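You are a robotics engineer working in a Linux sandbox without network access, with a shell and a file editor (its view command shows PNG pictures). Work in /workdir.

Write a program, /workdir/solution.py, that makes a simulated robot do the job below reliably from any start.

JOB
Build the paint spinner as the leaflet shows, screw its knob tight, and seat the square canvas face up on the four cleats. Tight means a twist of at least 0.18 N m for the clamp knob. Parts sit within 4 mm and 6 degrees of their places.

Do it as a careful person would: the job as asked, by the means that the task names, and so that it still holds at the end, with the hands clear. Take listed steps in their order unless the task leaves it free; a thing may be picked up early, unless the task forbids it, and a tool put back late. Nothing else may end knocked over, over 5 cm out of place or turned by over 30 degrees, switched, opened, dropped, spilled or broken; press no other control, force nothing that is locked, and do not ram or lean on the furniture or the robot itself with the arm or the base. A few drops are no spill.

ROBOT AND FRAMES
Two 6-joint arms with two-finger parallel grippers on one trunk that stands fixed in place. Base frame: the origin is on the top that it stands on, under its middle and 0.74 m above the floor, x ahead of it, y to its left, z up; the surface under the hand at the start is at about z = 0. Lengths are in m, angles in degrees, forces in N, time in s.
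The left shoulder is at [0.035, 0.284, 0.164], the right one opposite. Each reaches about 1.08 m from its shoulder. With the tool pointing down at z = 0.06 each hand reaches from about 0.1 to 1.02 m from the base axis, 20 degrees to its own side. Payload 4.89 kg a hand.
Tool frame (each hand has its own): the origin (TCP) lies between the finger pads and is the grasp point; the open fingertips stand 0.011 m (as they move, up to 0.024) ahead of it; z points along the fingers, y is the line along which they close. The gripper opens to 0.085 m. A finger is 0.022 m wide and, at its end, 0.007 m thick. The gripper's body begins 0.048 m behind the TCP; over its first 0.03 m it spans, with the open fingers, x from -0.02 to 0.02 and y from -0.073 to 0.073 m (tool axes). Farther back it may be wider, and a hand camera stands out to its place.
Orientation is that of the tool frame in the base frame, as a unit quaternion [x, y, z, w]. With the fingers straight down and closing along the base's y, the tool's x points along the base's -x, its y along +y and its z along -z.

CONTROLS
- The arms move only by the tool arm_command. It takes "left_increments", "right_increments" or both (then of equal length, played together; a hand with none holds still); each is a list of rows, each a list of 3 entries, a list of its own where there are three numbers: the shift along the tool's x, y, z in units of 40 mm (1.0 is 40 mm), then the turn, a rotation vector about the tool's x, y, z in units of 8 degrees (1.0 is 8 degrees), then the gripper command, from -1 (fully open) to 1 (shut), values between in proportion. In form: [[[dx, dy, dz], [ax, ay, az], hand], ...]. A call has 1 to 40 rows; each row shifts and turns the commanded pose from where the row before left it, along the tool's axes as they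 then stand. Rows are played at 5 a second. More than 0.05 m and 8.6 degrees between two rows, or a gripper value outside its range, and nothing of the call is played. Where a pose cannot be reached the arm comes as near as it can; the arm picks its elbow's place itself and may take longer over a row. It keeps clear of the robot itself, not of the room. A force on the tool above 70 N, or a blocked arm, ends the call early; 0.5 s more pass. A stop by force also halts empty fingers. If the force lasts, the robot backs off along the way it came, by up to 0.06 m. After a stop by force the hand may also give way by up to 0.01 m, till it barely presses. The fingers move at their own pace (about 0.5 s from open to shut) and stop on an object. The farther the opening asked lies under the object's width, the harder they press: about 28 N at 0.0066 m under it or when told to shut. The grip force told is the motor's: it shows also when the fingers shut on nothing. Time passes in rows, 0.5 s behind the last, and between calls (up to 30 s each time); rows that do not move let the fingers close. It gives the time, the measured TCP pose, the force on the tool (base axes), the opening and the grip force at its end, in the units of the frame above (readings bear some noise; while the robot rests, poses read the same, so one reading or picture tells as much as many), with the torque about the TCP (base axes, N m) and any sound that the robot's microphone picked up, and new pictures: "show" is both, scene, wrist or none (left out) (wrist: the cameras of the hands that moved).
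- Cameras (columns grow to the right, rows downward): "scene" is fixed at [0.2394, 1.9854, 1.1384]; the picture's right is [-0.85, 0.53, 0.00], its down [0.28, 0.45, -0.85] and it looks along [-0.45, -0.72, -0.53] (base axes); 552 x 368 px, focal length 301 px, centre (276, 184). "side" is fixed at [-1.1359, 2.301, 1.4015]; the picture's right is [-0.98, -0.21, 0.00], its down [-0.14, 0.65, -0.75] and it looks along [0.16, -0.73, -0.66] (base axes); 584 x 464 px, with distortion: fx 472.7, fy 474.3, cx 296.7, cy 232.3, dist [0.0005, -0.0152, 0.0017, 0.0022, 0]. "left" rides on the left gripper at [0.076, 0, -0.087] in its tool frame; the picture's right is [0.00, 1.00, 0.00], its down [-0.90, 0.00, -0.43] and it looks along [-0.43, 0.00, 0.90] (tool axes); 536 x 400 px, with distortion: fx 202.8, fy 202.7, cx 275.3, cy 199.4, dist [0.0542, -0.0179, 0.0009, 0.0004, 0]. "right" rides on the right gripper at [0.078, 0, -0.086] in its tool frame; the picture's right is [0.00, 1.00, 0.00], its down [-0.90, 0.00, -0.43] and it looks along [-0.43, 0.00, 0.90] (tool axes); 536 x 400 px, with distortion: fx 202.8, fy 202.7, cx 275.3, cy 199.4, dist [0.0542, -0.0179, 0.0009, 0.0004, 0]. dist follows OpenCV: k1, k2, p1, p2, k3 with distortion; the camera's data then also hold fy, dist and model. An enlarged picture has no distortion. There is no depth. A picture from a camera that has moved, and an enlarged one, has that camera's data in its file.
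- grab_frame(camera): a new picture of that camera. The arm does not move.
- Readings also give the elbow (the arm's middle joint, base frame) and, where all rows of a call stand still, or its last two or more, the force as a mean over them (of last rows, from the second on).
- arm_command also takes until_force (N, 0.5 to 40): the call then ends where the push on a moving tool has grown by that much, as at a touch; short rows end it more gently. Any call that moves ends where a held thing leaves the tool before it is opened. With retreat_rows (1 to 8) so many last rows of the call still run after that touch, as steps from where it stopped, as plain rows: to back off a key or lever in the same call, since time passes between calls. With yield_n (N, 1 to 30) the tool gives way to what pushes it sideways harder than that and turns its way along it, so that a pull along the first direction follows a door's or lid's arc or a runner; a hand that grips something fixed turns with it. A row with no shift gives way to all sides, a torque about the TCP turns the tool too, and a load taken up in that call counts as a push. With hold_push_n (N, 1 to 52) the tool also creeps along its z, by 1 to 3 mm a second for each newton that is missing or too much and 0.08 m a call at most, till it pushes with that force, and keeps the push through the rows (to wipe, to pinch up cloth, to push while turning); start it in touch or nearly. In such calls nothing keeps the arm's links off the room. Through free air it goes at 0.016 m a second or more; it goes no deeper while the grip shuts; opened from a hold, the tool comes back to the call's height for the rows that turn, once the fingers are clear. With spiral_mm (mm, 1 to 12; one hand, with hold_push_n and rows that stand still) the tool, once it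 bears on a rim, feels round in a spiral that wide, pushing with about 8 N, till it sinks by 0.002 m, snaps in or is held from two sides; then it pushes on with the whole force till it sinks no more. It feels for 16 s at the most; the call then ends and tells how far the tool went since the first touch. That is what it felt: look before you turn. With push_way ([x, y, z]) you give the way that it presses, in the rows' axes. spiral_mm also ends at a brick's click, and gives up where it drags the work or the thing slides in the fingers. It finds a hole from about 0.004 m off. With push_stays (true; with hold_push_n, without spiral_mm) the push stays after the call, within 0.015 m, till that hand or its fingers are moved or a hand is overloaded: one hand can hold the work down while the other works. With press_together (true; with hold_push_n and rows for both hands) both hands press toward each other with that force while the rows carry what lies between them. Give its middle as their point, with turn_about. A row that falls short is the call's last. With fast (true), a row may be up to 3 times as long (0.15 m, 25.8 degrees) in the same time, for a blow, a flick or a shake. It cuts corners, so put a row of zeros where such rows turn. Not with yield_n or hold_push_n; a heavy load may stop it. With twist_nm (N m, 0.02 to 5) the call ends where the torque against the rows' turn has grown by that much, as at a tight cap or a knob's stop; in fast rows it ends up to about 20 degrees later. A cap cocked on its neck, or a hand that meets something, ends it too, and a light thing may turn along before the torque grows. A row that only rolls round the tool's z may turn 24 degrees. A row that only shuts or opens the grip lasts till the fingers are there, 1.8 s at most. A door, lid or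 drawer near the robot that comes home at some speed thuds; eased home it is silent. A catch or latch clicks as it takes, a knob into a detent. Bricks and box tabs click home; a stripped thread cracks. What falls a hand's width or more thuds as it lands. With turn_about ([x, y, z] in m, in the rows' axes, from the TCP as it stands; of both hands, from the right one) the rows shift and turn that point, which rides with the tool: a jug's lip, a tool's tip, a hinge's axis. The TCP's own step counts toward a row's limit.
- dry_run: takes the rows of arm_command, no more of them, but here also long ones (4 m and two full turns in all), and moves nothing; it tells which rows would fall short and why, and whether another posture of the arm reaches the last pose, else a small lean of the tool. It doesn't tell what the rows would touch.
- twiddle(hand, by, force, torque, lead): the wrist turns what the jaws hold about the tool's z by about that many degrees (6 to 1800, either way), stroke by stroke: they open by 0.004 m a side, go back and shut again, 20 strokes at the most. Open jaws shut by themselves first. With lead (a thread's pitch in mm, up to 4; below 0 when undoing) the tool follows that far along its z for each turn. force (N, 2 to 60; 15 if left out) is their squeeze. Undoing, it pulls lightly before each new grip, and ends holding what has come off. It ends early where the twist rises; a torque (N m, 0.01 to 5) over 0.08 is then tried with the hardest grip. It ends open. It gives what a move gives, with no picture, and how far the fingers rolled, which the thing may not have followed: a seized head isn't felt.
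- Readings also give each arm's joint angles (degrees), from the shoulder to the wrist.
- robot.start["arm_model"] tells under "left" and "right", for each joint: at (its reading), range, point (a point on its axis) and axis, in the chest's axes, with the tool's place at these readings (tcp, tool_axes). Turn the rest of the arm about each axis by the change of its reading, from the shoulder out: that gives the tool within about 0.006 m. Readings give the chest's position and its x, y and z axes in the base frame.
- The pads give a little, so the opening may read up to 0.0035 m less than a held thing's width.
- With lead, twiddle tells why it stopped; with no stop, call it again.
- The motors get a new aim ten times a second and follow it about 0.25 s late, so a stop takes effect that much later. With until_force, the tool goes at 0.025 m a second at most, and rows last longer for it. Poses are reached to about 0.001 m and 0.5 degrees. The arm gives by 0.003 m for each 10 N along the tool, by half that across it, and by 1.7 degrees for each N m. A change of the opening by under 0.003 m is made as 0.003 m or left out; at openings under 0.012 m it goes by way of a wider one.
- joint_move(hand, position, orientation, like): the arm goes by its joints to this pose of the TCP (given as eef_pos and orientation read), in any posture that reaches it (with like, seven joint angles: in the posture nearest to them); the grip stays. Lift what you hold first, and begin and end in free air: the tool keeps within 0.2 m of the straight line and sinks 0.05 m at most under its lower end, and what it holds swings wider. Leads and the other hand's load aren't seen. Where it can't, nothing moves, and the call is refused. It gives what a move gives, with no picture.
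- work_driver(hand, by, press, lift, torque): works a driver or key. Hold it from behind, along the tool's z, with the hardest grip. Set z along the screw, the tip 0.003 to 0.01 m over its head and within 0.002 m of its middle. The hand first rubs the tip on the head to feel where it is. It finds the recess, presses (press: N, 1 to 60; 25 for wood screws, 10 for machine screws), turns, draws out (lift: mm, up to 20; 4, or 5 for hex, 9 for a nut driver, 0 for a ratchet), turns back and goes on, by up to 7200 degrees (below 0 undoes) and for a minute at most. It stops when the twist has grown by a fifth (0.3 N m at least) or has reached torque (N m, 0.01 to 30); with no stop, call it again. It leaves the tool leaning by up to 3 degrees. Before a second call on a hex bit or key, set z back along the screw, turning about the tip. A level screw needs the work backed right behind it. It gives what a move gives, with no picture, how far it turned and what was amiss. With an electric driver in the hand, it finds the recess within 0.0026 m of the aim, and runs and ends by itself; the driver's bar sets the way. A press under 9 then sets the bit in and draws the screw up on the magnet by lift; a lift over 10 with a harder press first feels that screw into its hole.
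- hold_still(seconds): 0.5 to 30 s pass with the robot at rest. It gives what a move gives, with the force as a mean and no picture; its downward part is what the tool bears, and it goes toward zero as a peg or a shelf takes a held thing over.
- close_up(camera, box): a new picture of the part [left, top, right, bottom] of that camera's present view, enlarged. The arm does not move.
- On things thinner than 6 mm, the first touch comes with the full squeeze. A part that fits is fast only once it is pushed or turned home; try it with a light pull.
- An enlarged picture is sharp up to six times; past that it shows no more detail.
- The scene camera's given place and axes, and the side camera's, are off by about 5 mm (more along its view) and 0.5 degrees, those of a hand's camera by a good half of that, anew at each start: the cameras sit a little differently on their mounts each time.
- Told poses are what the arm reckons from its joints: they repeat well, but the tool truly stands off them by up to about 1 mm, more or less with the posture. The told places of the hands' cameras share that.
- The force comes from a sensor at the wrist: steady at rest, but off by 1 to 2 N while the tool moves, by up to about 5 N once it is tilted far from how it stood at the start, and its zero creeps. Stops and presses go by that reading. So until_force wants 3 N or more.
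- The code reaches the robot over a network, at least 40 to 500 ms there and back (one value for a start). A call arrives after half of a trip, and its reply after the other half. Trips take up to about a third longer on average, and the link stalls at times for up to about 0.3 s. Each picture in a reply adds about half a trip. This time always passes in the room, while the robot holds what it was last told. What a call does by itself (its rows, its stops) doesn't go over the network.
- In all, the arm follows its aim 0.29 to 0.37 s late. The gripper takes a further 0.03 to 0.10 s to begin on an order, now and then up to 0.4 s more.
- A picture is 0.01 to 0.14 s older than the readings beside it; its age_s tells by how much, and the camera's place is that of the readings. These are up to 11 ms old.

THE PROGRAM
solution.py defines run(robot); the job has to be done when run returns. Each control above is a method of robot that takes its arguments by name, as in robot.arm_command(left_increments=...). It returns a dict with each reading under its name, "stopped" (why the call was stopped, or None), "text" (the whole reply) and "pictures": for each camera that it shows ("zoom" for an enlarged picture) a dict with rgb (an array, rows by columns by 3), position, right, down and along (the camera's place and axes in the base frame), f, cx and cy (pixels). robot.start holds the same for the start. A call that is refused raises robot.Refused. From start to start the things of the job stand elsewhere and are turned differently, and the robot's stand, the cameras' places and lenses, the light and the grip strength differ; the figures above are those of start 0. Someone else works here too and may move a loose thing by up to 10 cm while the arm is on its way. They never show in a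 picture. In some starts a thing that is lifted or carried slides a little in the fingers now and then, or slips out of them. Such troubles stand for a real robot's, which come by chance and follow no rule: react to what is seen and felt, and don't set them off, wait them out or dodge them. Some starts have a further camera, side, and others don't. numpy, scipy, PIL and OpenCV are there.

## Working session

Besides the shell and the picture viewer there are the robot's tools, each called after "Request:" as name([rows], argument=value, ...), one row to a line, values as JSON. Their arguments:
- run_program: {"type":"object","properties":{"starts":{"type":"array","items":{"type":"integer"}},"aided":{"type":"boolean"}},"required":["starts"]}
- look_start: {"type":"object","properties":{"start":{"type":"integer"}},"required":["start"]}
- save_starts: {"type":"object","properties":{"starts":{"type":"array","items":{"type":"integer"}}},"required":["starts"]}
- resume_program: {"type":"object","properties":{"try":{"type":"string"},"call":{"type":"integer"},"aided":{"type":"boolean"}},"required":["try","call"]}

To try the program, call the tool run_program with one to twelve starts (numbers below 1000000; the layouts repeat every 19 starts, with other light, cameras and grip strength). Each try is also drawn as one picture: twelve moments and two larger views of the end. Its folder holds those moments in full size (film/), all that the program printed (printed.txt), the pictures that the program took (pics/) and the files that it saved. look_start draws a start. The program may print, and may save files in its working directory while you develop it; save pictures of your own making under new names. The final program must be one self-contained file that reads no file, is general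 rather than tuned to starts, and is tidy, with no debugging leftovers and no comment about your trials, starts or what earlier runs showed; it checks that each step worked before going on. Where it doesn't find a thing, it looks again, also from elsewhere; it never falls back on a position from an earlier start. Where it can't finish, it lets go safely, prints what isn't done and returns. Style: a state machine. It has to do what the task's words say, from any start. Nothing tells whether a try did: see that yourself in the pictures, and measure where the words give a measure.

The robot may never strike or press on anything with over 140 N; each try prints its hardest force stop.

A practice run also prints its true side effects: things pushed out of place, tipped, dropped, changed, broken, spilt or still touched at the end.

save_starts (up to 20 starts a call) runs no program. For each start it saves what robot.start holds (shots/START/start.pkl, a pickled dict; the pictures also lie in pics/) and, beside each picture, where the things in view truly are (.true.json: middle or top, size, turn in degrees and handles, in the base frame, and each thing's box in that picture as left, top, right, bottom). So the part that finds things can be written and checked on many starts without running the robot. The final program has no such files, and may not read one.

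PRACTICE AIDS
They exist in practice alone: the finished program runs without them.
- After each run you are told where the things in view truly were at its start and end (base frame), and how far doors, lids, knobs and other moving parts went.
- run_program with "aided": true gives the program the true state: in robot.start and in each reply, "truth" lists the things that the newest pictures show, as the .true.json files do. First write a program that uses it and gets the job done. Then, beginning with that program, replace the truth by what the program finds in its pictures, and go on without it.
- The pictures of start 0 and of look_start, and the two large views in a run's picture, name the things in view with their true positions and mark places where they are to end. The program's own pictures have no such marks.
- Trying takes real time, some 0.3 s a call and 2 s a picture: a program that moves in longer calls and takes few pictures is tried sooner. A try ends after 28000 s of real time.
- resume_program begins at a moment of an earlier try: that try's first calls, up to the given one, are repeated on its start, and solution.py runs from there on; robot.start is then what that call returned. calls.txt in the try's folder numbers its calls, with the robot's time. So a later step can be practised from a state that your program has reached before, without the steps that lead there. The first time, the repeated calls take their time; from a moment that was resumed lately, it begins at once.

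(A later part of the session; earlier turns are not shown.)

```bash
cd /workdir && cat src/a_head.py src/b_arm.py src/c_cam.py src/d_shapes.py
```

```text
"""Builds the paint spinner of the leaflet, tightens its knob and seats the canvas on the cleats.

Poses are 4 x 4 matrices in the base frame, lengths are in metres, angles in degrees.  A part's own
frame has its origin in the middle of its underside and z pointing up, as it sits in the spinner.
"""
import collections
import contextlib
import enum
import functools
import itertools
from typing import NamedTuple

import cv2
import numpy as np
from scipy.optimize import least_squares
from scipy.spatial import ConvexHull
from scipy.spatial.distance import cdist
from scipy.spatial.transform import Rotation

MM = 0.001
UP = np.array([0.0, 0.0, 1.0])


class Trouble(Exception):
    """A step did not work out."""


class Dropped(Trouble):
    """The held part has left the fingers."""


# ---------------------------------------------------------------------------------------- geometry

def unit(v):
    v = np.asarray(v, float)
    return v / np.maximum(np.linalg.norm(v, axis=-1, keepdims=True), 1e-12)


def norm(v):
    return float(np.linalg.norm(v))


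def pose(position=(0, 0, 0), rotation=np.eye(3)):
    result = np.eye(4)
    result[:3, :3], result[:3, 3] = rotation, position
    return result


def inverse(t):
    return pose(-t[:3, :3].T @ t[:3, 3], t[:3, :3].T)


def apply(t, points):
    return np.asarray(points, float) @ t[:3, :3].T + t[:3, 3]


def shifted(t, by):
    return pose(t[:3, 3] + by, t[:3, :3])


def turn(vector):
    """The rotation matrix of a rotation vector given in degrees."""
    return cv2.Rodrigues(np.radians(np.asarray(vector, float)))[0]


def turn_vector(rotation):
    return Rotation.from_matrix(rotation).as_rotvec(degrees=True)


def heading(azimuth):
    return np.array([np.cos(np.radians(azimuth)), np.sin(np.radians(azimuth)), 0.0])


def azimuth_of(v):
    return float(np.degrees(np.arctan2(v[1], v[0])))


def angle_between(a, b):
    return float(np.degrees(np.arccos(np.clip(unit(a) @ unit(b), -1, 1))))


def swing(a, b):
    """The shortest rotation that takes direction a to direction b."""
    axis = np.cross(a, b)
    return turn(unit(axis if norm(axis) > 1e-9 else (1, 0, 0)) * angle_between(a, b))


def wrap(angle, period=360.0):
    return (angle + period / 2) % period - period / 2


def upright(position, yaw=0.0):
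    return pose(position, turn((0, 0, yaw)))


def tilt_of(t):
    return angle_between(t[:3, 2], UP)


def yaw_of(t):
    return azimuth_of(t[:3, 0])


def tool_down(yaw=0.0, pitch=0.0):
    """Fingers down, the camera looking toward `yaw`; `pitch` swings the fingertips that way too."""
    return turn((0, 0, yaw)) @ turn((0, -pitch, 0)) @ np.diag([-1.0, 1.0, -1.0])


# -------------------------------------------------------------------------------------------- arms

FULL_OPENING = 0.085
JOINTS = (0, 1, 3, 4, 5, 6)         # of the seven that are told, the third does not move


def fingertip_reach(opening):
    """How far the fingertips stand ahead of the TCP; they swing forward as they close."""
    return float(np.interp(opening, (0, 0.015, 0.03, 0.045, 0.06, 0.072, 0.085),
                           (0.024, 0.0243, 0.0237, 0.022, 0.0192, 0.016, 0.0112)))


class Kinematics:
    """Closed-form model of one six-joint arm, with its lengths taken from the robot's arm model."""

    def __init__(self, model, chest):
        points, axes = np.array(model["point"]) + chest, np.array(model["axis"])
        across = axes[1]
        self.side = -np.sign(axes[0][2])
        self.base = points[0]
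        self.upper = norm(np.cross(points[3] - points[1], across))
        self.fore = norm(np.cross(points[4] - points[3], across))
        self.offset = abs((points[5] - points[0]) @ across)
        self.wrist = abs((points[6] - points[5]) @ axes[5])
        self.hand = abs((np.array(model["tcp"]) + chest - points[5]) @ axes[6])
        self.limits = np.array(model["range"])[list(JOINTS)]

    def _plane(self, first_joint):
        ahead = heading(-self.side * first_joint)
        return ahead, self.side * np.array([ahead[1], -ahead[0], 0.0])

    def _chain(self, q):
        ahead, inward = self._plane(q[0])
        lift, bend, pitch, roll = np.radians([q[1], q[1] + q[2], q[1] + q[2] - q[3], q[4]])
        elbow = self.base + self.upper * (np.cos(lift) * UP + np.sin(lift) * ahead)
        wrist = elbow + self.fore * (np.cos(bend) * UP + np.sin(bend) * ahead)
        link = np.cos(pitch) * ahead - np.sin(pitch) * UP
        along = np.cos(roll) * inward - np.sin(roll) * (np.cos(pitch) * UP + np.sin(pitch) * ahead)
        return inward, elbow, wrist, link, along

    def forward(self, q):
        inward, _, wrist, link, along = self._chain(q)
        x = turn(-self.side * q[5] * along) @ -link
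        position = wrist + self.offset * inward + self.wrist * link + self.hand * along
        return pose(position, np.column_stack([x, np.cross(along, x), along]))

    def solve(self, tool, branch=1, margin=4.0):
        """Joint angles with the elbow up and the fifth joint of the sign `branch`, or None."""
        along = tool[:3, 2]
        centre = tool[:3, 3] - self.hand * along - self.base
        radius = norm(centre[:2])
        if radius < self.offset + 0.03:
            return None
        first = wrap(-self.side * azimuth_of(centre) - np.degrees(np.arcsin(self.offset / radius)))
        ahead, inward = self._plane(first)
        pitch = np.arctan2(-branch * along @ ahead, -branch * along[2])
        link = np.cos(pitch) * ahead - np.sin(pitch) * UP
        wrist = centre - self.wrist * link
        out, up = wrist @ ahead, wrist[2]
        cosine = (out ** 2 + up ** 2 - self.upper ** 2 - self.fore ** 2) / (2 * self.upper * self.fore)
        if abs(cosine) > 0.985:
            return None
        bend = np.arccos(cosine)
        lift = np.arctan2(out, up) - np.arctan2(self.fore * np.sin(bend), self.upper + self.fore * cosine)
        roll = branch * np.arccos(np.clip(along @ inward, -1, 1))
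        last = -self.side * np.arctan2(link @ tool[:3, 1], -link @ tool[:3, 0])
        q = np.r_[first, np.degrees([lift, bend, lift + bend - pitch, roll, last])]
        q[3] = self.limits[3, 0] + (q[3] - self.limits[3, 0]) % 360
        within = np.all(q > self.limits[:, 0] + margin) and np.all(q < self.limits[:, 1] - margin)
        return q if within else None

    def spheres(self, q):
        """The links as rows of (x, y, z, radius): those up to the elbow, and those beyond it."""
        inward, elbow, wrist, link, along = self._chain(q)
        second = wrist + self.offset * inward
        third = second + self.wrist * link

        def rods(*ends):
            return np.vstack([np.c_[np.linspace(a, b, n), np.full(n, r)] for a, b, n, r in ends])

        inner = rods((self.base * (1, 1, 0), self.base + 0.02 * UP, 5, 0.068),
                     (self.base, self.base + 0.16 * inward, 5, 0.064),
                     (self.base + 0.138 * inward, elbow + 0.138 * inward, 11, 0.054),
                     (elbow, elbow + 0.16 * inward, 4, 0.064))
        outer = rods((elbow, wrist, 11, 0.045), (wrist - 0.02 * inward, second, 5, 0.043),
                     (second - 0.025 * link, third, 4, 0.043), (third - 0.025 * along, third + 0.14 * along, 6, 0.043))
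        return inner, outer


class Arm:
    """One arm: its readings, the pose that it was last told, and its basic moves."""

    def __init__(self, rig, name):
        self.rig, self.name = rig, name
        start = rig.robot.start
        self.model = Kinematics(start["arm_model"][name], np.array(start["chest position"]))
        self.aim = self.tool
        self.opening = self.width
        self.load = None            # the part in the fingers
        self.grip = None            # its pose in the tool frame
        self.camera = Camera(self, start["pictures"][name])

    def _reading(self, key):
        return self.rig.readings[f"{self.name}_{key}"]

    @property
    def tool(self):
        return pose(self._reading("eef_pos"), Rotation.from_quat(self._reading("orientation")).as_matrix())

    @property
    def joints(self):
        return np.array(self._reading("joint angles"))[list(JOINTS)]

    @property
    def branch(self):
        return 1 if self.joints[4] >= 0 else -1

    @property
    def force(self):
        return np.array(self._reading("contact_force"))

    @property
    def torque(self):
        return np.array(self._reading("ft_torque"))

    @property
    def width(self):
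        return self._reading("width")

    @property
    def other(self):
        return next(arm for arm in self.rig.arms if arm is not self)

    def _rows(self, poses):
        jaws = float(np.clip(1 - 2 * self.opening / FULL_OPENING, -1, 1))
        steps = [inverse(a) @ b for a, b in zip([self.aim] + poses, poses)]
        return [[(s[:3, 3] / 0.04).tolist(), (turn_vector(s[:3, :3]) / 8).tolist(), jaws] for s in steps]

    def _divide(self, waypoints, step):
        poses, last = [], self.aim
        for goal in waypoints:
            shift, spin = goal[:3, 3] - last[:3, 3], turn_vector(last[:3, :3].T @ goal[:3, :3])
            count = max(1, int(np.ceil(max(norm(shift) / step, norm(spin) / 8) - 1e-6)))
            poses += [pose(last[:3, 3] + shift * k, last[:3, :3] @ turn(spin * k))
                      for k in np.arange(1, count + 1) / count]
            last = goal
        return poses

    def move(self, *waypoints, step=0.03, **options):
        """Goes straight from waypoint to waypoint; tells whether something stopped the tool."""
        poses = self._divide(waypoints, step)
        for first in range(0, len(poses), 40):
            chunk = poses[first:first + 40]
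            reply = self.rig.call("arm_command", **{f"{self.name}_increments": self._rows(chunk)}, **options)
            short = "out of reach" in reply["text"]
            self.aim = self.tool if reply["stopped"] or short or "yield_n" in options else chunk[-1]
            self.check_load()
            if short:
                raise Trouble(f"the {self.name} arm cannot reach its pose")
            if reply["stopped"]:
                return True
        return False

    def glide(self, *waypoints, step=0.03):
        """A move through free air, which nothing should stop."""
        if self.move(*waypoints, step=step):
            raise Trouble(f"the {self.name} arm was stopped on its way")
        self._rein_in(0.001, 0.5)

    def _rein_in(self, slack, angle_slack):
        """Keeps the reckoned aim within the given slack of where the tool is read to be."""
        shift = self.tool[:3, 3] - self.aim[:3, 3]
        spin = turn_vector(self.tool[:3, :3] @ self.aim[:3, :3].T)
        shift, spin = shift * (np.abs(shift) > slack), spin * (np.abs(spin) > angle_slack)
        shift, spin = shift - 0.3 * slack * np.sign(shift), spin - 0.3 * angle_slack * np.sign(spin)
        self.aim = pose(self.aim[:3, 3] + shift, turn(spin) @ self.aim[:3, :3])
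        return bool(shift.any() or spin.any())

    def settle(self, goal, step=0.015):
        """Goes to a pose in free air as exactly as the arm's steps allow."""
        for _ in range(3):
            if self.move(goal, goal, goal, step=step):
                raise Trouble(f"the {self.name} arm was stopped on its way")
            if not self._rein_in(0.00065, 0.4):
                break

    def swing_to(self, tool, joints):
        """Goes by the joints, as it must where the wrist passes through its straight posture."""
        reply = self.rig.call("joint_move", hand=self.name, position=tool[:3, 3].tolist(),
                              orientation=Rotation.from_matrix(tool[:3, :3]).as_quat().tolist(),
                              like=np.insert(joints, 2, 0.0).tolist())
        self.aim = self.tool
        self.check_load()
        if reply["stopped"]:
            raise Trouble(f"the {self.name} arm was stopped on its way")

    def jaws(self, opening):
        self.opening = opening
        self.move(self.aim)

    def feel(self, goal):
        """Takes one small step and gives the force that bears on the tool once it rests."""
        self.move(*[goal] * 5)
        return np.array(self.rig.readings.get(f"{self.name}_mean force", self.force))

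    def check_load(self):
        if self.load is not None and self.width < 0.004:
            raise Dropped(f"the {self.load.name} slipped out of the fingers")


class Rig:
    """The robot with its newest readings."""

    def __init__(self, robot):
        self.robot = robot
        self.readings = robot.start
        self.left, self.right = self.arms = [Arm(self, "left"), Arm(self, "right")]

    def call(self, control, **arguments):
        try:
            reply = getattr(self.robot, control)(**arguments)
        except self.robot.Refused as refusal:
            raise Trouble(f"{control} was refused: {refusal}") from None
        if "left_eef_pos" in reply:
            self.readings = reply
            for arm in self.arms:
                if arm.load:
                    arm.load.pose = arm.tool @ arm.grip
        return reply


# ----------------------------------------------------------------------------------------- cameras

ANY_HUE = (-60, 300)
COLOURS = {                         # ranges of hue, saturation and value
    "red": ((-20, 18), (0.47, 1), (0.1, 1)), "teal": ((135, 196), (0.2, 1), (0.08, 1)),
    "blue": ((198, 228), (0.16, 0.7), (0.1, 0.65)), "yellow": ((39, 62), (0.6, 1), (0.3, 1)),
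    "wood": ((24, 43), (0.29, 0.6), (0.2, 1)), "brass": ((33, 65), (0.27, 1), (0.12, 1)),
    "white": (ANY_HUE, (0, 0.28), (0.4, 1)), "grey": (ANY_HUE, (0, 0.3), (0.2, 1)),
    "black": (ANY_HUE, (0, 0.36), (0, 0.58))}


def contrast(rgb, blur):
    """How brightness and colour change across and down a picture, in units of its own grain."""
    tones = cv2.GaussianBlur(np.log(np.float32(rgb) + 12), (0, 0), blur)
    tones = cv2.transform(tones, blur * np.array([[0.3, 0.4, 0.3], [1, -1, 0], [0.4, 0.4, -0.8]]))
    across, down = (cv2.Scharr(tones, -1, dx, 1 - dx) / 12.8 for dx in (1, 0))
    grain = float(1.5 * np.sqrt(np.percentile((across[::3, ::3] ** 2 + down[::3, ::3] ** 2).sum(2), 35)) + 0.02)
    return across / grain, down / grain


def edge_directions(across, down):
    """Cosine and sine of twice each edge's direction; they fade where there is no edge."""
    doubled = np.dstack([(across ** 2 - down ** 2).sum(2), 2 * (across * down).sum(2)])
    return doubled / ((across ** 2 + down ** 2).sum(2, keepdims=True) + 12)


def told_pose(picture):
    axes = np.column_stack([picture["right"], picture["down"], picture["along"]])
    return pose(picture["position"], Rotation.from_matrix(axes).as_matrix())


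class View:
    """An enlarged, undistorted picture of a hand camera, with the hand's state when it was taken."""

    def __init__(self, camera, picture, opening):
        self.camera = camera
        self.rgb = np.ascontiguousarray(picture["rgb"], np.uint8)
        self.focal, self.centre = picture["f"], np.array([picture["cx"], picture["cy"]]) - 0.5
        self.told = told_pose(picture)
< truncated lines 379-434 >
...unt = inverse(arm.tool) @ told_pose(picture)
        self.correction = np.eye(4)
        self.size = np.array(picture["rgb"].shape[1::-1])
        self.focal, self.centre = picture["f"], np.array([picture["cx"], picture["cy"]])
        self.radial = np.asarray(picture.get("dist", (0, 0)))[:2]

    def _enlarge(self, middle, share):
        half = self.size * np.clip(share, 1 / 6, 0.98) / 2
        middle = np.clip(middle, half, self.size - half)
        box = [int(round(v)) for v in (*(middle - half), *(middle + half))]
        reply = self.arm.rig.call("close_up", camera=self.arm.name, box=box)
        return View(self, reply["pictures"]["zoom"], self.arm.width)

    def look_at(self, points, margin=0.008):
        """A view that just takes in these points and a margin around them."""
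        local = apply(inverse(self.arm.tool @ self.mount @ self.correction), np.atleast_2d(points))
        depth = np.maximum(local[:, 2:], 0.03)
        flat = local[:, :2] / depth
        r2 = np.minimum((flat ** 2).sum(1, keepdims=True), 2.5)
        pixels = self.centre + self.focal * flat * (1 + self.radial[0] * r2 + self.radial[1] * r2 ** 2)
        pad = self.focal * margin / depth
        low, high = np.clip((pixels - pad).min(0), 0, self.size), np.clip((pixels + pad).max(0), 0, self.size)
        return self._enlarge((low + high) / 2, ((high - low) / self.size).max())

    def look_wide(self):
        """A view of the widest stretch that the fingers leave free."""
        return self._enlarge(np.array([self.centre[0], 0]), 0.58)



# ------------------------------------------------------------------------------------------ shapes

class Solid:
    """A convex body, given by its corners."""

    def __init__(self, corners):
        hull = ConvexHull(corners)
        self.corners, self.triangles = hull.points[hull.vertices], hull.points[hull.simplices]
        self.planes = hull.equations[np.unique(hull.equations.round(4), axis=0, return_index=True)[1]]
        self.middle = (self.corners.min(0) + self.corners.max(0)) / 2
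        self.radius = np.linalg.norm(self.corners - self.middle, axis=1).max()

    def distance(self, points):
        """A lower bound of each point's distance; it is negative inside."""
        return (points @ self.planes[:, :3].T + self.planes[:, 3]).max(1)

    def hides(self, points, eye, grown):
        """Which points the body, grown all round by so much, hides from the eye."""
        here = points @ self.planes[:, :3].T + self.planes[:, 3] - grown
        slope = self.planes[:, :3] @ eye + self.planes[:, 3] - grown - here
        crossing = -here / np.where(np.abs(slope) < 1e-12, 1e-12, slope)
        enters = np.where(slope <= -1e-12, crossing, 0).max(1, initial=0)
        return enters < np.where(slope > -1e-12, crossing, 1).min(1, initial=1)

    def edges(self):
        touches = np.abs(self.corners @ self.planes[:, :3].T + self.planes[:, 3]) < 1e-6
        return [(self.corners[a], self.corners[b]) for a, b in itertools.combinations(range(len(touches)), 2)
                if (touches[a] & touches[b]).sum() >= 2]

    def skin(self, spacing):
        """Points all over the surface."""
        points = [self.corners]
        for a, b, c in self.triangles:
            n = int(np.ceil(max(norm(b - a), norm(c - a), norm(c - b)) / spacing * 1.3))
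            i, j = np.nonzero(np.add.outer(np.arange(n + 1), np.arange(n + 1)) <= n)
            points.append(a + np.outer(i / n, b - a) + np.outer(j / n, c - a))
        points = np.vstack(points)
        return points[np.unique(np.round(points / (0.7 * spacing)), axis=0, return_index=True)[1]]


def block(xs, ys, zs):
    """A box between the given bounds, in millimetres like the solids below."""
    return Solid(np.array(list(itertools.product(xs, ys, zs))) * MM)


def prism(outline, ends, axis=2):
    return Solid(np.array([np.insert(np.array(corner, float), axis, end) for corner in outline for end in ends]) * MM)


def lathe(profile, at=(0, 0), sides=24):
    """A turned body; the profile lists (radius, height)."""
    rim = np.array([heading(a) for a in np.arange(sides) * 360 / sides])
    return Solid(np.vstack([rim * r + (*at, z) for r, z in profile]) * MM)


class Shape:
    """A rigid thing as convex solids, with the edges that show in pictures.

    `turned` are profiles about its z axis, `blocks` solids with sharp edges, `bulk` solids whose
    edges do not show; `rings` (x, radius, z) and `lines` are further edges, all in millimetres.
    """

    def __init__(self, name, colour=None, turned=(), blocks=(), bulk=(), rings=(), lines=(), symmetry=0):
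        self.name, self.colour, self.symmetry = name, colour, symmetry
        self.solids = [lathe(profile) for profile in turned] + list(blocks) + list(bulk)
        self.corners = np.vstack([solid.corners for solid in self.solids])
        self.middle = (self.corners.min(0) + self.corners.max(0)) / 2
        self.height = self.corners[:, 2].max()
        self.radius = np.linalg.norm(self.corners - self.middle, axis=1).max()
        spacing = np.clip(self.radius / 14, 1.5 * MM, 4 * MM)
        points, tangents, flanks = [np.empty((0, 3))], [np.empty((0, 3))], [np.empty((0, 3))]
        for x, r, z in np.array(list(rings) + [(0, *p) for profile in turned for p in profile]).reshape(-1, 3) * MM:
            count = max(16, int(2 * np.pi * r / spacing))
            rim = np.array([heading(a) for a in np.arange(count) * 360 / count])
            points.append(rim * r + (x, 0, z))
            tangents.append(np.cross(UP, rim))
        for a, b in [edge for solid in blocks for edge in solid.edges()] + list(np.array(lines) * MM):
            points.append(self._spread(a, b, spacing))
            tangents.append(np.tile(unit(b - a), (len(points[-1]), 1)))
        for profile in turned:
            for a, b in zip(np.array(profile[:-1]) * MM, np.array(profile[1:]) * MM):
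                along = self._spread(a, b, spacing)
                flanks.append(np.c_[along, np.full(len(along), (b[0] - a[0]) / (b[1] - a[1]))])
        self.points, self.tangents, self.flanks = np.vstack(points), np.vstack(tangents), np.vstack(flanks)

    @staticmethod
    def _spread(a, b, spacing):
        count = int(round(norm(b - a) / spacing))
        return a + np.outer((np.arange(count) + 0.5) / max(count, 1), b - a)

    def skin(self):
        return np.vstack([solid.skin(0.012 if self.radius > 0.06 else 0.008) for solid in self.solids])

    def outline(self, eye):
        """The points of its edges that show from this eye, and the edges' directions, in its frame."""
        r, z, slope = self.flanks.T
        cosine = (r + slope * (eye[2] - z)) / max(norm(eye[:2]), 1e-6)
        r, z, slope, cosine = (np.tile(v[np.abs(cosine) < 0.95], 2) for v in (r, z, slope, cosine))
        angle = np.arctan2(eye[1], eye[0]) + np.arccos(cosine) * np.repeat((-1, 1), len(r) // 2)
        rim = np.c_[np.cos(angle), np.sin(angle), 0 * angle]
        points = np.vstack([self.points, rim * r[:, None] + np.outer(z, UP)])
        tangents = np.vstack([self.tangents, unit(rim * slope[:, None] + UP)])
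        shows = ~self.hides(points, eye, -0.06 * MM)
        return points[shows], tangents[shows]

    def hides(self, points, eye, grown):
        hidden, rays = np.zeros(len(points), bool), unit(points - eye)
        for solid in self.solids:
            to = solid.middle - eye
            near = ~hidden & (to @ to - (rays @ to) ** 2 < (solid.radius + 2 * abs(grown)) ** 2)
            if near.any():
                hidden[near] = solid.hides(points[near], eye, grown)
        return hidden

    def distance(self, points):
        return np.min([solid.distance(points) for solid in self.solids], axis=0)


ARM_HOLES = (48, 69, 90, 111)       # mm from the middle of an arm; the cleats go into the second
HOLE_RINGS = ((5.6, 12), (4.25, 10.7), (4.25, 0))
THREAD_PITCH = 1.25                 # mm


def arm_shape(name, colour, notch_up):
    low, high = (0, 6) if notch_up else (6, 12)
    face = 12 if notch_up else 0
    sides = [((-122, 12 - face), (122, 12 - face)), ((-11.5, 6), (11.5, 6))]
    sides += [((s * x, z), (s * x2, z2)) for s in (-1, 1)
              for x, z, x2, z2 in ((11.5, face, 122, face), (122, 0, 122, 12), (11.5, 6, 11.5, face))]
    lines = [((x, y, z), (x2, y, z2)) for y in (-11, 11) for (x, z), (x2, z2) in sides]
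    lines += [((s * x, -11, z), (s * x, 11, z)) for s in (-1, 1) for x, z in ((122, 0), (122, 12), (11.5, face))]
    return Shape(name, colour, symmetry=180, lines=lines,
                 bulk=[block((-122, -11.5), (-11, 11), (0, 12)), block((11.5, 122), (-11, 11), (0, 12)),
                       block((-12, 12), (-11, 11), (low, high))],
                 rings=[(s * x, r, z) for s in (-1, 1) for x in ARM_HOLES for r, z in HOLE_RINGS]
                 + [(0, 4.4, high), (0, 5.7, low)])


def square(half, z):
    corners = [(-half, -half, z), (half, -half, z), (half, half, z), (-half, half, z)]
    return list(zip(corners, corners[1:] + corners[:1]))


FOOT = Shape("foot", "blue", turned=[[(67.5, 0), (67.5, 7), (30, 19)], [(17, 19), (17, 24)],
                                     [(6, 24), (6, 54.5), (4.5, 56)]])
SPINDLE_TIP = Shape("spindle", turned=[[(6, 54.5), (4.5, 56)]])
BEARING = Shape("bearing", "grey", turned=[[(15.9, 0), (15.9, 10)]],
                rings=[(0, 7.2, 0), (0, 15.9, 3.4), (0, 15.9, 6.6), (0, 7.2, 10)])
LUG = np.array([(x, y, z) for near, z in ((11.5, 32), (11.5, 39.7), (13.3, 42.5))
                for x, y in ((near, near), (near, 26.1), (26.1, near))]) * MM
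HUB = Shape("hub", "teal", symmetry=90, rings=[(0, 7.5, 0)],
            turned=[[(14.8, 0), (14.8, 25.5)], [(29, 25.5), (29, 32)], [(4, 32), (4, 58.5), (3.1, 59.5)]],
            blocks=[Solid(LUG * (a, b, 1)) for a in (-1, 1) for b in (-1, 1)])
LOWER_ARM = arm_shape("lower arm", "white", notch_up=True)
UPPER_ARM = arm_shape("upper arm", "yellow", notch_up=False)
HOLE = Shape("hole", bulk=[block((-6, 6), (-6, 6), (10, 10.6))], rings=[(0, r, z) for r, z in HOLE_RINGS[:2]])
WASHER = Shape("washer", "brass", turned=[[(15, 0), (15.5, 0.5), (15.5, 3.5), (15, 4)]],
               rings=[(0, 5.5, 0), (0, 5.5, 4)])
KNOB = Shape("knob", "black", turned=[[(9, 0), (9, 4.6)], [(17.6, 4.6), (17.3, 16)]], rings=[(0, 5.2, 0), (0, 4.3, 16)])
CLEAT = Shape("cleat", "red", turned=[[(2.5, 0), (3.9, 1.7), (3.9, 12)], [(9.2, 12), (9.2, 35.1)],
                                      [(13.4, 35.1), (13.2, 38.3)], [(4.9, 38.3), (4.9, 45.6), (2, 48.4)]])
CANVAS = Shape("canvas", "white", symmetry=90, blocks=[block((-75.3, 75.3), (-75.3, 75.3), (0, 17))],
               lines=square(55, 0)      # the short edges count several times, for the view along the face
               + 4 * [((x, y, 0), (x, y, 17)) for x in (-75.3, 75.3) for y in (-75.3, 75.3)])

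BOARD_SIZE = np.array([330, 820, 9]) * MM
WASHER_STAND = np.array([-110, -180, 17]) * MM
RACK = pose(np.array([93.5, -250, 85]) * MM, turn((0, 0, -90)) @ turn((90, 0, 0)))       # how the board's rack holds the canvas
BUSHES = Shape("bushes", bulk=[lathe([(12.5, 9), (12.5, 21)], (-30, y), 8) for y in (-170, -225, -280, -335)])
BOARD = Shape("board", blocks=[block((-165, 165), (-410, 410), (0, 9))], bulk=BUSHES.solids
              + [lathe([(6, 9), (6, 34)], (-100, 290), 8), lathe([(11, 9), (11, 17), (3, 28)], (-110, -180), 8)]
              + [block((x, x + 8), (-300, -200), (9, 34)) for x in (67.5, 94.5)])
LEAFLETS = Shape("leaflets", bulk=[prism([(168, 0), (168, 8), (345, 270), (385, 270), (385, 0)], (-275, 760), axis=1)])
ROOM = Shape("room", bulk=[block((-450, 400), (-800, 900), (-500, 0)), block((375, 900), (-1500, 1500), (0, 1500)),
                           block((-1200, 900), (-1300, -745), (0, 1500))])
MAST = Shape("camera mast", bulk=[lathe([(48, 0), (48, 45), (35, 95)], sides=12), block((-75, 88), (-32, 32), (90, 135)),
                                  prism([(-22, 100), (28, 100), (-90, 950), (-150, 950)], (-24, 24), axis=1)])


@functools.cache
def finger_shape(opening):
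    """The fingers and the palm in the tool frame, opened to so many whole millimetres."""
    half, tip = opening / 2, fingertip_reach(opening * MM) / MM
    knuckle = np.interp(opening, (0, 45, 85), (62, 68, 69)), np.interp(opening, (0, 45, 85), (-69, -80, -93))
    pad = [(half, tip), (half + 7.5, tip), (half + 7.5, tip - 38), (half, tip - 38)]
    joint = [(half + y, tip - z) for y, z in ((2, 20), (9, 20), (31, 46), (31, 56), (2, 52))]
    link = [(half + 2, tip - 39), (half + 13, tip - 39), (half + 14, tip - 48), (19, -82), (6, -76)]
    lever = [(half + 19, tip - 50), (half + 31, tip - 50), knuckle, (30, -92), (30, -76)]
    fingers = [prism([(side * y, z) for y, z in outline], (-x, x), axis=0)
               for side in (-1, 1) for outline, x in ((pad, 11), (joint, 13.5), (link, 19.5), (lever, 14))]
    return Shape("fingers", bulk=fingers + [block((-35, 35), (-39, 39), (-105, -68))])


WRIST = Shape("wrist and camera", bulk=[
    lathe([(40, -160), (40, -95)], sides=12), block((-57, -36), (-18, 18), (-124, -75)),
    prism([(62, -92), (88, -78), (102, -104), (38, -134), (38, -116)], (-15, 15), axis=1)])


class Thing:
    """A shape at a pose; the pose is None while it is not known."""

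    def __init__(self, shape, place=None):
        self.shape, self.name, self.pose = shape, shape.name, place

    @property
    def middle(self):
        return apply(self.pose, self.shape.middle)

    @property
    def corners(self):
        return apply(self.pose, self.shape.corners)

    def hides(self, points, eye, grown=0.7 * MM):
        back = inverse(self.pose)
        return self.shape.hides(apply(back, points), apply(back, eye), grown)

    def distance(self, points):
        return self.shape.distance(apply(inverse(self.pose), points))


class Group:
    """Things that keep their places to each other, to be fitted as one shape."""

    def __init__(self, things):
        self.things, self.middle = things, things[0].middle

    def outline(self, eye):
        pieces = []
        for thing in self.things:
            points, tangents = thing.shape.outline(apply(inverse(thing.pose), eye))
            piece = np.c_[apply(thing.pose, points), tangents @ thing.pose[:3, :3].T]
            for other in self.things:
                if other is not thing:
                    piece = piece[~other.hides(piece[:, :3], eye, -0.06 * MM)]
            pieces.append(piece)
        return np.hsplit(np.vstack(pieces), 2)


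def most_like(shape, place, model):
    """Of the poses in which a shape looks just as at `place`, the one turned most like `model`."""
    relative = place[:3, :3].T @ model[:3, :3]
    spin = np.degrees(np.arctan2(relative[1, 0] - relative[0, 1], relative[0, 0] + relative[1, 1]))
    return place @ upright((0, 0, 0), spin - wrap(spin, shape.symmetry) if shape.symmetry else spin)


def fingers_at(tool, opening):
    return Thing(finger_shape(int(np.clip(round(opening / MM), 0, 85))), tool)
```

```bash
cd /workdir && sed -n 36,95p src/c_cam.py; cat src/e_fit.py src/f_scene.py
```

```text
    def __init__(self, camera, picture, opening):
        self.camera = camera
        self.rgb = np.ascontiguousarray(picture["rgb"], np.uint8)
        self.focal, self.centre = picture["f"], np.array([picture["cx"], picture["cy"]]) - 0.5
        self.told = told_pose(picture)
        self.tool = self.told @ inverse(camera.mount)
        self.fingers = fingers_at(self.tool, opening - 1.5 * MM)
        self._slopes = {}

    @property
    def pose(self):
        return self.told @ self.camera.correction

    @property
    def eye(self):
        return self.pose[:3, 3]

    def project(self, points):
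        local = apply(inverse(self.pose), points)
        return self.centre + self.focal * local[..., :2] / np.maximum(local[..., 2:], 1e-4)

    def on_level(self, pixels, z):
        """Where the rays through these pixels meet the level plane at height z."""
        flat = (np.asarray(pixels, float) - self.centre) / self.focal
        rays = np.concatenate([flat, np.ones_like(flat[..., :1])], -1) @ self.pose[:3, :3].T
        return self.eye + rays * (z - self.eye[2]) / np.minimum(rays[..., 2:], -1e-3)

    def inside(self, pixels, border=2):
        size = np.array(self.rgb.shape[1::-1])
        return np.all((pixels > border) & (pixels < size - 1 - border), axis=-1)

    def pixel_size(self, point):
        return max(apply(inverse(self.pose), point)[2], 0.03) / self.focal

    def slopes(self, blur):
        level = int(np.clip(round(2 * np.log2(blur)), 0, 5))
        if level not in self._slopes:
            self._slopes[level] = contrast(self.rgb, 2 ** (level / 2))
        return self._slopes[level]

    def hsv(self):
        hsv = cv2.cvtColor(cv2.GaussianBlur(np.float32(self.rgb) / 255, (0, 0), 0.9), cv2.COLOR_RGB2HSV)
        hsv[..., 0] = (hsv[..., 0] + 60) % 360 - 60
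        return hsv

    def rings(self):
        return ring_hints(self)

    def mask(self, colour):
        low, high = np.float32(COLOURS[colour]).T
        return cv2.inRange(self.hsv, low, high) // 255


class Camera:
    """A hand camera; `correction` is how it truly sits on its mount."""

    def __init__(self, arm, picture):
        self.arm = arm


# ---------------------------------------------------------------------------- fitting shapes to views

def sample(image, pixels):
    grid = np.ascontiguousarray(pixels, np.float32)
    return cv2.remap(image, grid, None, cv2.INTER_LINEAR, borderMode=cv2.BORDER_CONSTANT)


def showing(view, shape, place, screens=()):
    """The edge points of a shape that show in a view, their pixels, and the edges' normals there."""
    points, tangents = shape.outline(apply(inverse(place), view.eye))
    points, tangents = apply(place, points), tangents @ place[:3, :3].T
    pixels = view.project(points)
    keep = view.inside(pixels)
    for screen in (view.fingers, *screens):
        keep[keep] = ~screen.hides(points[keep], view.eye)
    along = unit(view.project(points[keep] + 1e-4 * tangents[keep]) - pixels[keep])
    return points[keep], pixels[keep], along[:, ::-1] * (1, -1)


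def nearest_edges(view, pixels, normals, reach):
    """How far along each normal the likeliest edge lies, in pixels, and how sure it is (0 to 1)."""
    blur = max(1.0, reach / 5)
    offsets = np.linspace(-reach - 1, reach + 1, 2 * int(reach / blur * 1.3 + 2) + 1)
    across, down = (sample(slope, pixels[:, None] + offsets[:, None] * normals[:, None]) for slope in view.slopes(blur))
    nx, ny = normals[:, :1, None], normals[:, 1:, None]
    step, skew = np.linalg.norm(across * nx + down * ny, axis=2), np.linalg.norm(down * nx - across * ny, axis=2)
    before, here, after = step[:, :-2], step[:, 1:-1], step[:, 2:]
    strength = np.maximum(here - 1.5 * skew[:, 1:-1] - 0.6, 0) * (here > before) * (here >= after)
    sureness = strength / (strength + 1.5)
    best = np.arange(len(pixels)), np.argmax(sureness * np.exp(-(offsets[1:-1] / reach) ** 2), axis=1)
    between = (after - before)[best] / np.maximum(2 * (2 * here - before - after)[best], 1e-6)
    return offsets[1:-1][best[1]] + np.clip(between, -0.5, 0.5) * (offsets[1] - offsets[0]), sureness[best]


def edge_planes(view, shape, place, screens, reach):
    """Edge points, the planes through the eye in which they are seen to lie, and the sureness."""
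    points, pixels, normals = showing(view, shape, place, screens)
    if len(points) < 4:
        return np.empty((0, 3)), np.empty((0, 4)), np.empty(0)
    offsets, sureness = nearest_edges(view, pixels, normals, max(2.5, reach / view.pixel_size(points.mean(0))))
    level = ((pixels - view.centre) * normals).sum(1) + offsets
    planes = unit(np.c_[normals, -level / view.focal]) @ view.pose[:3, :3].T
    return points, np.c_[planes, -planes @ view.eye], sureness


class Fit:
    """Where a shape fits the edges in some views, and the `share` of its edges that lie on theirs.

    `leeway` tells how far it may plausibly be from the guess: three shifts and three turns, along
    and about the columns of `axes`.
    """

    def __init__(self, views, shape, guess, leeway, screens=(), reach=1.5 * MM, axes=np.eye(3)):
        self.pose = guess
        pivot = apply(guess, shape.middle)
        scale = np.kron(np.eye(2), axes) * np.r_[leeway[:3], np.radians(leeway[3:])]
        finest = max(0.45 * MM, 2 * min(view.pixel_size(pivot) for view in views))
        change = np.zeros(6)
        for span in (*np.geomspace(max(reach, finest), finest, 4 + int(reach / (1.5 * MM))), finest):
            found = [edge_planes(view, shape, self.pose, screens, span) for view in views]
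            points, planes, sureness = (np.concatenate(column) for column in zip(*found))
            points = apply(inverse(self.pose), points)
            for _ in range(4):
                placed = apply(self.pose, points)
                misses = (placed * planes[:, :3]).sum(1) + planes[:, 3]
                weights = sureness / (1 + (3 * misses / span) ** 2) * 400 / finest ** 2 / max(len(points), 100)
                slopes = np.c_[planes[:, :3], np.cross(placed - apply(self.pose, shape.middle), planes[:, :3])] @ scale
                change -= np.linalg.solve(slopes.T * weights @ slopes + np.eye(6), slopes.T @ (weights * misses) + change)
                shift, spin = np.split(scale @ change, 2)
                self.pose = pose(pivot + shift, turn(np.degrees(spin))) @ shifted(guess, -pivot)
        self.count = len(points)
        self.share = float(np.sum(np.minimum(3 * sureness, 1) * np.exp(-(misses / finest) ** 2)) / max(len(points), 30))


def search(view, shape, guesses, reach, screens=(), keep=1, level=True):
    """Shifts each guess by up to `reach` to where its edges run like the picture's; gives the best."""
    middle = apply(guesses[0], shape.middle)
    cell = max(1.0, max(0.6 * MM, reach / 25) / view.pixel_size(middle))
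    steps = int(np.ceil(reach / view.pixel_size(middle) / cell))
    runs = cv2.resize(edge_directions(*view.slopes(0.6 * cell)), None, None, 1 / cell, 1 / cell, cv2.INTER_AREA)
    runs = np.pad(runs.transpose(2, 0, 1), ((0, 0), (steps, steps + 2), (steps, steps + 2)))
    windows = np.lib.stride_tricks.sliding_window_view(runs, (2 * steps + 1,) * 2, axis=(1, 2))
    results = []
    for guess in guesses:
        _, pixels, normals = showing(view, shape, guess, screens)
        column, row = ((pixels + 0.5) / cell).astype(int).T
        nx, ny = np.float32(normals.T)
        score = np.tensordot(np.array([nx ** 2 - ny ** 2, 2 * nx * ny]), windows[:, row, column]) / max(len(nx), 30)
        offset = (np.array(np.unravel_index(score.argmax(), score.shape))[::-1] - steps) * cell
        middle = apply(guess, shape.middle)
        if level:
            shift = view.on_level(view.project(middle) + offset, middle[2]) - middle
        else:
            shift = view.pose[:3, :2] @ offset * view.pixel_size(middle)
        results.append((score.max(), shifted(guess, shift)))
    return [place for _, place in sorted(results, key=lambda result: -result[0])[:keep]]


def silhouette(view, thing):
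    mask = np.zeros(view.rgb.shape[:2], np.uint8)
    for solid in thing.shape.solids:
        pixels = np.clip(view.project(apply(thing.pose, solid.corners)), -5000, 5000)
        cv2.fillConvexPoly(mask, cv2.convexHull(np.int32(pixels.round())), 1)
    return mask


def merit(view, shape, fit, screens=()):
    """How well a fit is borne out (0 to 1): by its edges, its colour, and how much of it shows."""
    area = silhouette(view, Thing(shape, fit.pose))
    for screen in (view.fingers, *screens):
        area[silhouette(view, screen) > 0] = 0
    coloured = (area & view.mask(shape.colour)).sum() / max(area.sum(), 1)
    shown = fit.count / max(len(shape.outline(apply(inverse(fit.pose), view.eye))[0]), 1)
    return fit.share * min(1.0, coloured / 0.55) * min(1.0, shown / 0.6)


# ------------------------------------------------------------------------------------ finding things

RINGS, ARMS = (BEARING, WASHER, KNOB), (LOWER_ARM, UPPER_ARM)
LIKELY = 0.38                       # the least merit of a sighting


def level_grid(xs, ys, cell, z):
    x, y = np.meshgrid(np.arange(*xs, cell), np.arange(*ys, cell))
    return np.dstack([x, y, np.full_like(x, z)])


def ring_hints(view):
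    """Places where a disc of about the size of the bearing, washer and knob has a hole."""
    cell, height = 1.25 * MM, 0.018
    rows, columns = view.rgb.shape[:2]
    seen = view.on_level([(0, 0), (columns, 0), (0, rows), (columns, rows)], height)
    low, high = np.maximum(seen.min(0), view.eye - 0.4), np.minimum(seen.max(0), view.eye + 0.4)
    grid = level_grid((low[0], high[0]), (low[1], high[1]), cell, height)
    level = cv2.remap(view.rgb, np.float32(view.project(grid)), None, cv2.INTER_LINEAR, borderMode=cv2.BORDER_REPLICATE)
    runs = edge_directions(*contrast(level, 1.0))
    u, v = np.meshgrid(*[np.arange(-18, 19)] * 2)
    score = 1.0
    for radius, spread in ((16.3, 1.8), (5.5, 2.2)):
        band = np.exp(-((np.hypot(u, v) * cell / MM - radius) / spread) ** 2)
        kernel = band / band.sum() * np.exp(2j * np.arctan2(v, u))
        match = cv2.filter2D(runs[..., 0], -1, kernel.real) + cv2.filter2D(runs[..., 1], -1, kernel.imag)
        score = score * np.maximum(match, 0) ** (2 / 3 if radius > 10 else 1 / 3)
    peaks = (score == cv2.dilate(score, np.ones((21, 21)))) & (score > 0.2)
    return [(place, 0.0) for place in grid[peaks][np.argsort(-score[peaks])[:6]]]


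def blob_hints(view, shape, mask):
    """Places and headings of the patches of a mask that are big enough to be this shape."""
    count, labels, stats, _ = cv2.connectedComponentsWithStats(cv2.morphologyEx(mask, cv2.MORPH_OPEN, np.ones((3, 3))))
    hints = []
    for label in np.flatnonzero(stats[1:, cv2.CC_STAT_AREA] > 60) + 1:
        places = view.on_level(np.argwhere(labels == label)[:, ::-1], 0.03 if shape.height > 0.03 else 0.018)
        area = len(places) * view.pixel_size(places.mean(0)) ** 2
        if 0.2 < area / min(4 * shape.radius * shape.height, 2.5 * shape.radius ** 2):
            middle, sides, angle = cv2.minAreaRect(np.float32(places[:, :2]))
            hints.append((np.r_[middle, places[0, 2]], angle + 90 * (sides[0] < sides[1])))
    return hints


def bright_strips(view):
    """A mask of what is white, narrow, and brighter than what lies beside it."""
    blue = cv2.GaussianBlur(np.float32(view.rgb[..., 2]), (0, 0), 1)
    size = int(0.045 / view.pixel_size(view.on_level(view.centre, 0)))
    strips = (blue > 1.17 * cv2.morphologyEx(blue, cv2.MORPH_OPEN, np.ones((size, size)))) & (view.hsv[..., 2] > 0.6)
    return strips * view.mask("white")


def ways_to_lie(shape, yaw, uneven):
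    """Lists of the orientations in which a part can rest, the likeliest list first."""
    def around(tilt, spins=(0,), step=10):
        return [turn((0, 0, a)) @ turn((0, tilt, 0)) @ turn((0, 0, b)) for a in range(0, 360, step) for b in spins]

    def along(*rolls):
        return [turn((0, 0, yaw + d)) @ turn((roll, 0, 0)) for roll in rolls for d in np.arange(-3, 3.1, 0.75)]

    standing = [turn((0, 0, a)) for a in np.arange(0, shape.symmetry or 1, 7.5)]
    if shape is CLEAT:
        return [standing + around(80)] + [around(62) + around(98)] * uneven
    if shape is HUB:
        return [standing, around(60, (0, 30, 60)), around(90, (0, 30, 60)) + around(140, (0, 45))]
    if shape in ARMS:
        return [along(0), along(-90, 90)]
    if shape is CANVAS:
        return [along(90)]
    return [standing] + [around(16, step=45) + around(27, step=30)] * (uneven and shape is not FOOT)


class Scene:
    """What is known of the things on the table."""

    def __init__(self):
        self.board, self.leaflets, self.room = (Thing(shape) for shape in (BOARD, LEAFLETS, ROOM))
        self.mast = Thing(MAST, np.eye(4))
        self.parts = [Thing(shape) for shape in (FOOT, BEARING, HUB, LOWER_ARM, UPPER_ARM, WASHER, KNOB,
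                                                 CLEAT, CLEAT, CLEAT, CLEAT, CANVAS)]
        self.foot, self.bearing, self.hub, self.lower, self.upper, self.washer, self.knob = self.parts[:7]
        self.cleats, self.canvas = self.parts[7:11], self.parts[11]
        self.spinner = None         # under the middle of the foot, with x along the lower arm
        self.lost = False           # whether the spinner has to be looked for anew
        self.parks = {}             # for each arm, the postures in which it can wait
        self.seats = {self.foot: np.eye(4)}     # the parts that are built in, with their poses in the spinner

    def find_board(self, views):
        grid = level_grid((0.0, 0.8), (-0.8, 0.8), 2.5 * MM, BOARD_SIZE[2])
        wood = np.uint8(sum(sample(view.mask("wood"), view.project(grid)) for view in views) > 0)
        wood = cv2.morphologyEx(cv2.morphologyEx(wood, cv2.MORPH_CLOSE, np.ones((3, 3))), cv2.MORPH_OPEN, np.ones((9, 9)))
        best = (0, None)
        for yaw in np.arange(-20, 20.1, 1.0):
            outline = apply(upright((0, 0, 0), yaw), BOARD.solids[0].corners)[:, :2] / (2.5 * MM) + 200
            kernel = cv2.fillConvexPoly(np.zeros((401, 401), np.float32), cv2.convexHull(np.int32(outline.round())), 1)
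            cover = cv2.filter2D(np.float32(wood), -1, kernel / kernel.sum(), borderType=cv2.BORDER_CONSTANT)
            if cover.max() > best[0]:
                best = cover.max(), upright(grid[cover > cover.max() - 0.002].mean(0) * (1, 1, 0), yaw)
        if best[0] < 0.6:
            raise Trouble("the board was not found")
        fit = Fit(views, BOARD, best[1], (0.02, 0.02, 0, 0, 0, 3), reach=12 * MM)
        self.board.pose = self.leaflets.pose = fit.pose
        self.room.pose = upright(fit.pose[:3, 3])

    def off_board(self, points):
        """How far each point lies outside the board's outline; it is negative inside."""
        return (np.abs(apply(inverse(self.board.pose), points)[..., :2]) - BOARD_SIZE[:2] / 2).max(-1)

    def off_foot(self, points):
        """How far each point lies outside the foot's rim; it is negative inside."""
        middle = (np.inf, 0) if self.foot.pose is None else self.foot.pose[:2, 3]
        return np.linalg.norm(points[..., :2] - middle, axis=-1) - 0.0675

    def resting(self, shape, rotation, middle):
        """The pose of a part with its middle over this point, let down onto the table, the board or the foot."""
        place = pose(middle - rotation @ shape.middle, rotation)
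        corners = apply(place, shape.corners)
        ground = BOARD_SIZE[2] * (self.off_board(corners) < 0)
        if shape is not FOOT:
            ground += np.interp(self.off_foot(corners), (-0.0375, 0), (0.019, 0.007), right=0)
        if shape is WASHER and norm((apply(self.board.pose, WASHER_STAND) - middle)[:2]) < 0.012:
            ground = WASHER_STAND[2]
        return shifted(place, UP * (ground - corners[:, 2]).max())

    def open_to_view(self, view, point, screens):
        """Whether the point lies over the table, well within the view, and behind nothing."""
        return (view.inside(view.project(point), 12) and self.room.distance([point - 0.06 * UP])[0] < 0
                and not any(screen.hides([point], view.eye, -2 * MM)[0] for screen in screens)
                and not self.leaflets.hides([view.on_level(view.project(point), 0.0)], view.eye)[0])

    def examine(self, view, shape, place, yaw, reach, screens=()):
        """How well the shape, resting near this place, explains the view, and its pose there."""
        best, doubt = (0.0, None), 0.55 if shape in ARMS else 0.92
        uneven = bool(abs(self.off_board(place)) < 0.022 or self.off_foot(place) < 0.02)
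        for rank, rotations in enumerate(ways_to_lie(shape, yaw, uneven)):
            if best[0] > (0.9 if shape in RINGS else 0.62):
                break
            guesses = []
            for rotation in rotations:
                height = apply(self.resting(shape, rotation, place), shape.middle)[2]
                guesses.append(self.resting(shape, rotation, view.on_level(view.project(place), height)))
            for guess in search(view, shape, guesses, reach, screens, keep=3):
                loose = 1.0 if tilt_of(guess) > 1 and shape is not CANVAS else 0.1
                fit = Fit([view], shape, guess, (0.003, 0.003, 0.002 * loose, 4 * loose, 4 * loose, 6), screens)
                best = max(best, (doubt ** rank * merit(view, shape, fit, screens), fit.pose), key=lambda pair: pair[0])
        return best

    def sightings(self, view, shape):
        """The merits and poses of whatever looks like this shape in a wide view."""
        if shape in RINGS:
            hints = view.rings
        else:
            hints = blob_hints(view, shape, bright_strips(view) if shape is LOWER_ARM else view.mask(shape.colour))
        screens = [part for part in self.known() if part is self.canvas or part in self.seats]
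        reach = 0.006 if shape in RINGS else 0.6 * shape.radius
        found = [self.examine(view, shape, place, yaw, reach, screens) for place, yaw in hints
                 if self.open_to_view(view, place, screens)]
        return [sighting for sighting in found if sighting[0] > LIKELY]

    def find_canvas(self, views):
        guess = self.board.pose @ RACK
        best = (LIKELY, None)
        for view in views:
            if view.inside(view.project(apply(guess, CANVAS.middle))):
                fit = Fit([view], CANVAS, search(view, CANVAS, [guess], 0.04)[0], (0.003, 0.003, 0.001, 1, 2, 2))
                best = max(best, (merit(view, CANVAS, fit), fit.pose), key=lambda pair: pair[0])
        self.canvas.pose = best[1]

    def find(self, views, wanted):
        """Gives the wanted parts the poses at which the views show them best, or None."""
        for part in wanted:
            part.pose = None
        if self.canvas in wanted:
            self.find_canvas(views)
        ranked = []
        for shape in {part.shape for part in wanted} - {CANVAS}:
            found = [(value, Thing(shape, place)) for view in views for value, place in self.sightings(view, shape)]
            for value, thing in found:
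                agreeing = [v for v, other in found if other is not thing and norm(other.middle - thing.middle) < 0.012]
                ranked.append((value + 0.5 * max(agreeing + [0.7 * value]), thing))
        for value, thing in sorted(ranked, key=lambda pair: -pair[0]):
            taken = any(part.distance([thing.middle])[0] < 0.004 for part in self.known() + [Thing(BUSHES, self.board.pose)])
            waiting = [part for part in wanted if part.shape is thing.shape and part.pose is None]
            if waiting and not taken and (thing.shape not in RINGS or value > 0.9):
                waiting[0].pose = thing.pose

    def take_stock(self, views, held):
        """Looks for the spinner, if it is lost, and for all loose parts; tells whether all were found."""
        if self.lost:
            for part in self.seats:
                part.pose = None
            self.find(views, [self.foot])
            self.lost = self.foot.pose is None
            if not self.lost:
                self.spinner = upright(self.foot.pose[:3, 3], yaw_of(self.spinner))
            self.place_spinner(self.spinner)
        self.find(views, [part for part in self.parts if part not in self.seats and part not in held])
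        return len(self.known()) == len(self.parts) and not self.lost

    def spare_places(self, part, attitude):
        """Poses in which the part, in this attitude, can be laid down in the freest place on the board."""
        spots = apply(self.board.pose, level_grid((-0.09, 0.06), (-0.3, 0.31), 0.02, 0.03).reshape(-1, 3))
        pegs = [apply(self.board.pose, solid.corners) for solid in BOARD.solids[1:]]
        others = np.vstack(pegs + [apply(thing.pose, thing.shape.skin) for thing in self.known(part)])[:, :2]
        room = np.minimum(cdist(spots[:, :2], others).min(1), 0.12)
        spot = spots[np.argmax(room - 0.1 * np.hypot(spots[:, 0] - 0.33, spots[:, 1]))]
        places = [self.resting(part.shape, turn((0, 0, yaw)) @ attitude, spot) for yaw in range(0, 360, 20)]
        return [place for place in places if cdist(apply(place, part.shape.skin)[:, :2], others).min() > 0.01]

    def known(self, *but):
        return [part for part in self.parts if part.pose is not None and part not in but]

    def obstacles(self, *but):
        fixtures = (self.room, self.mast, self.board, self.leaflets)
        return [thing for thing in fixtures if thing.pose is not None] + self.known(*but)

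    def freest_yaw(self):
        """How to turn the cross so that it hangs least over the parts that are still to be fetched."""
        def crowding(yaw, parts):
            ends = np.array([self.spinner[:3, 3] + r * heading(yaw) for r in (-0.12, -0.08, 0.08, 0.12)])
            return sum(np.exp(-cdist(ends[:, :2], apply(part.pose, part.shape.skin)[:, :2]).min() / 0.025) for part in parts)

        earlier = (self.hub, self.lower, *self.seats)
        return min(range(0, 180, 5), key=lambda yaw: abs(wrap(yaw - 45, 90)) / 2000 + crowding(yaw, self.known(*earlier))
                   + crowding(yaw + 90, self.known(self.upper, *earlier)))

    def build_in(self, part, seat):
        self.seats[part], part.pose = seat, self.spinner @ seat

    def place_spinner(self, place):
        self.spinner = place
        for part, seat in self.seats.items():
            part.pose = place @ seat
```

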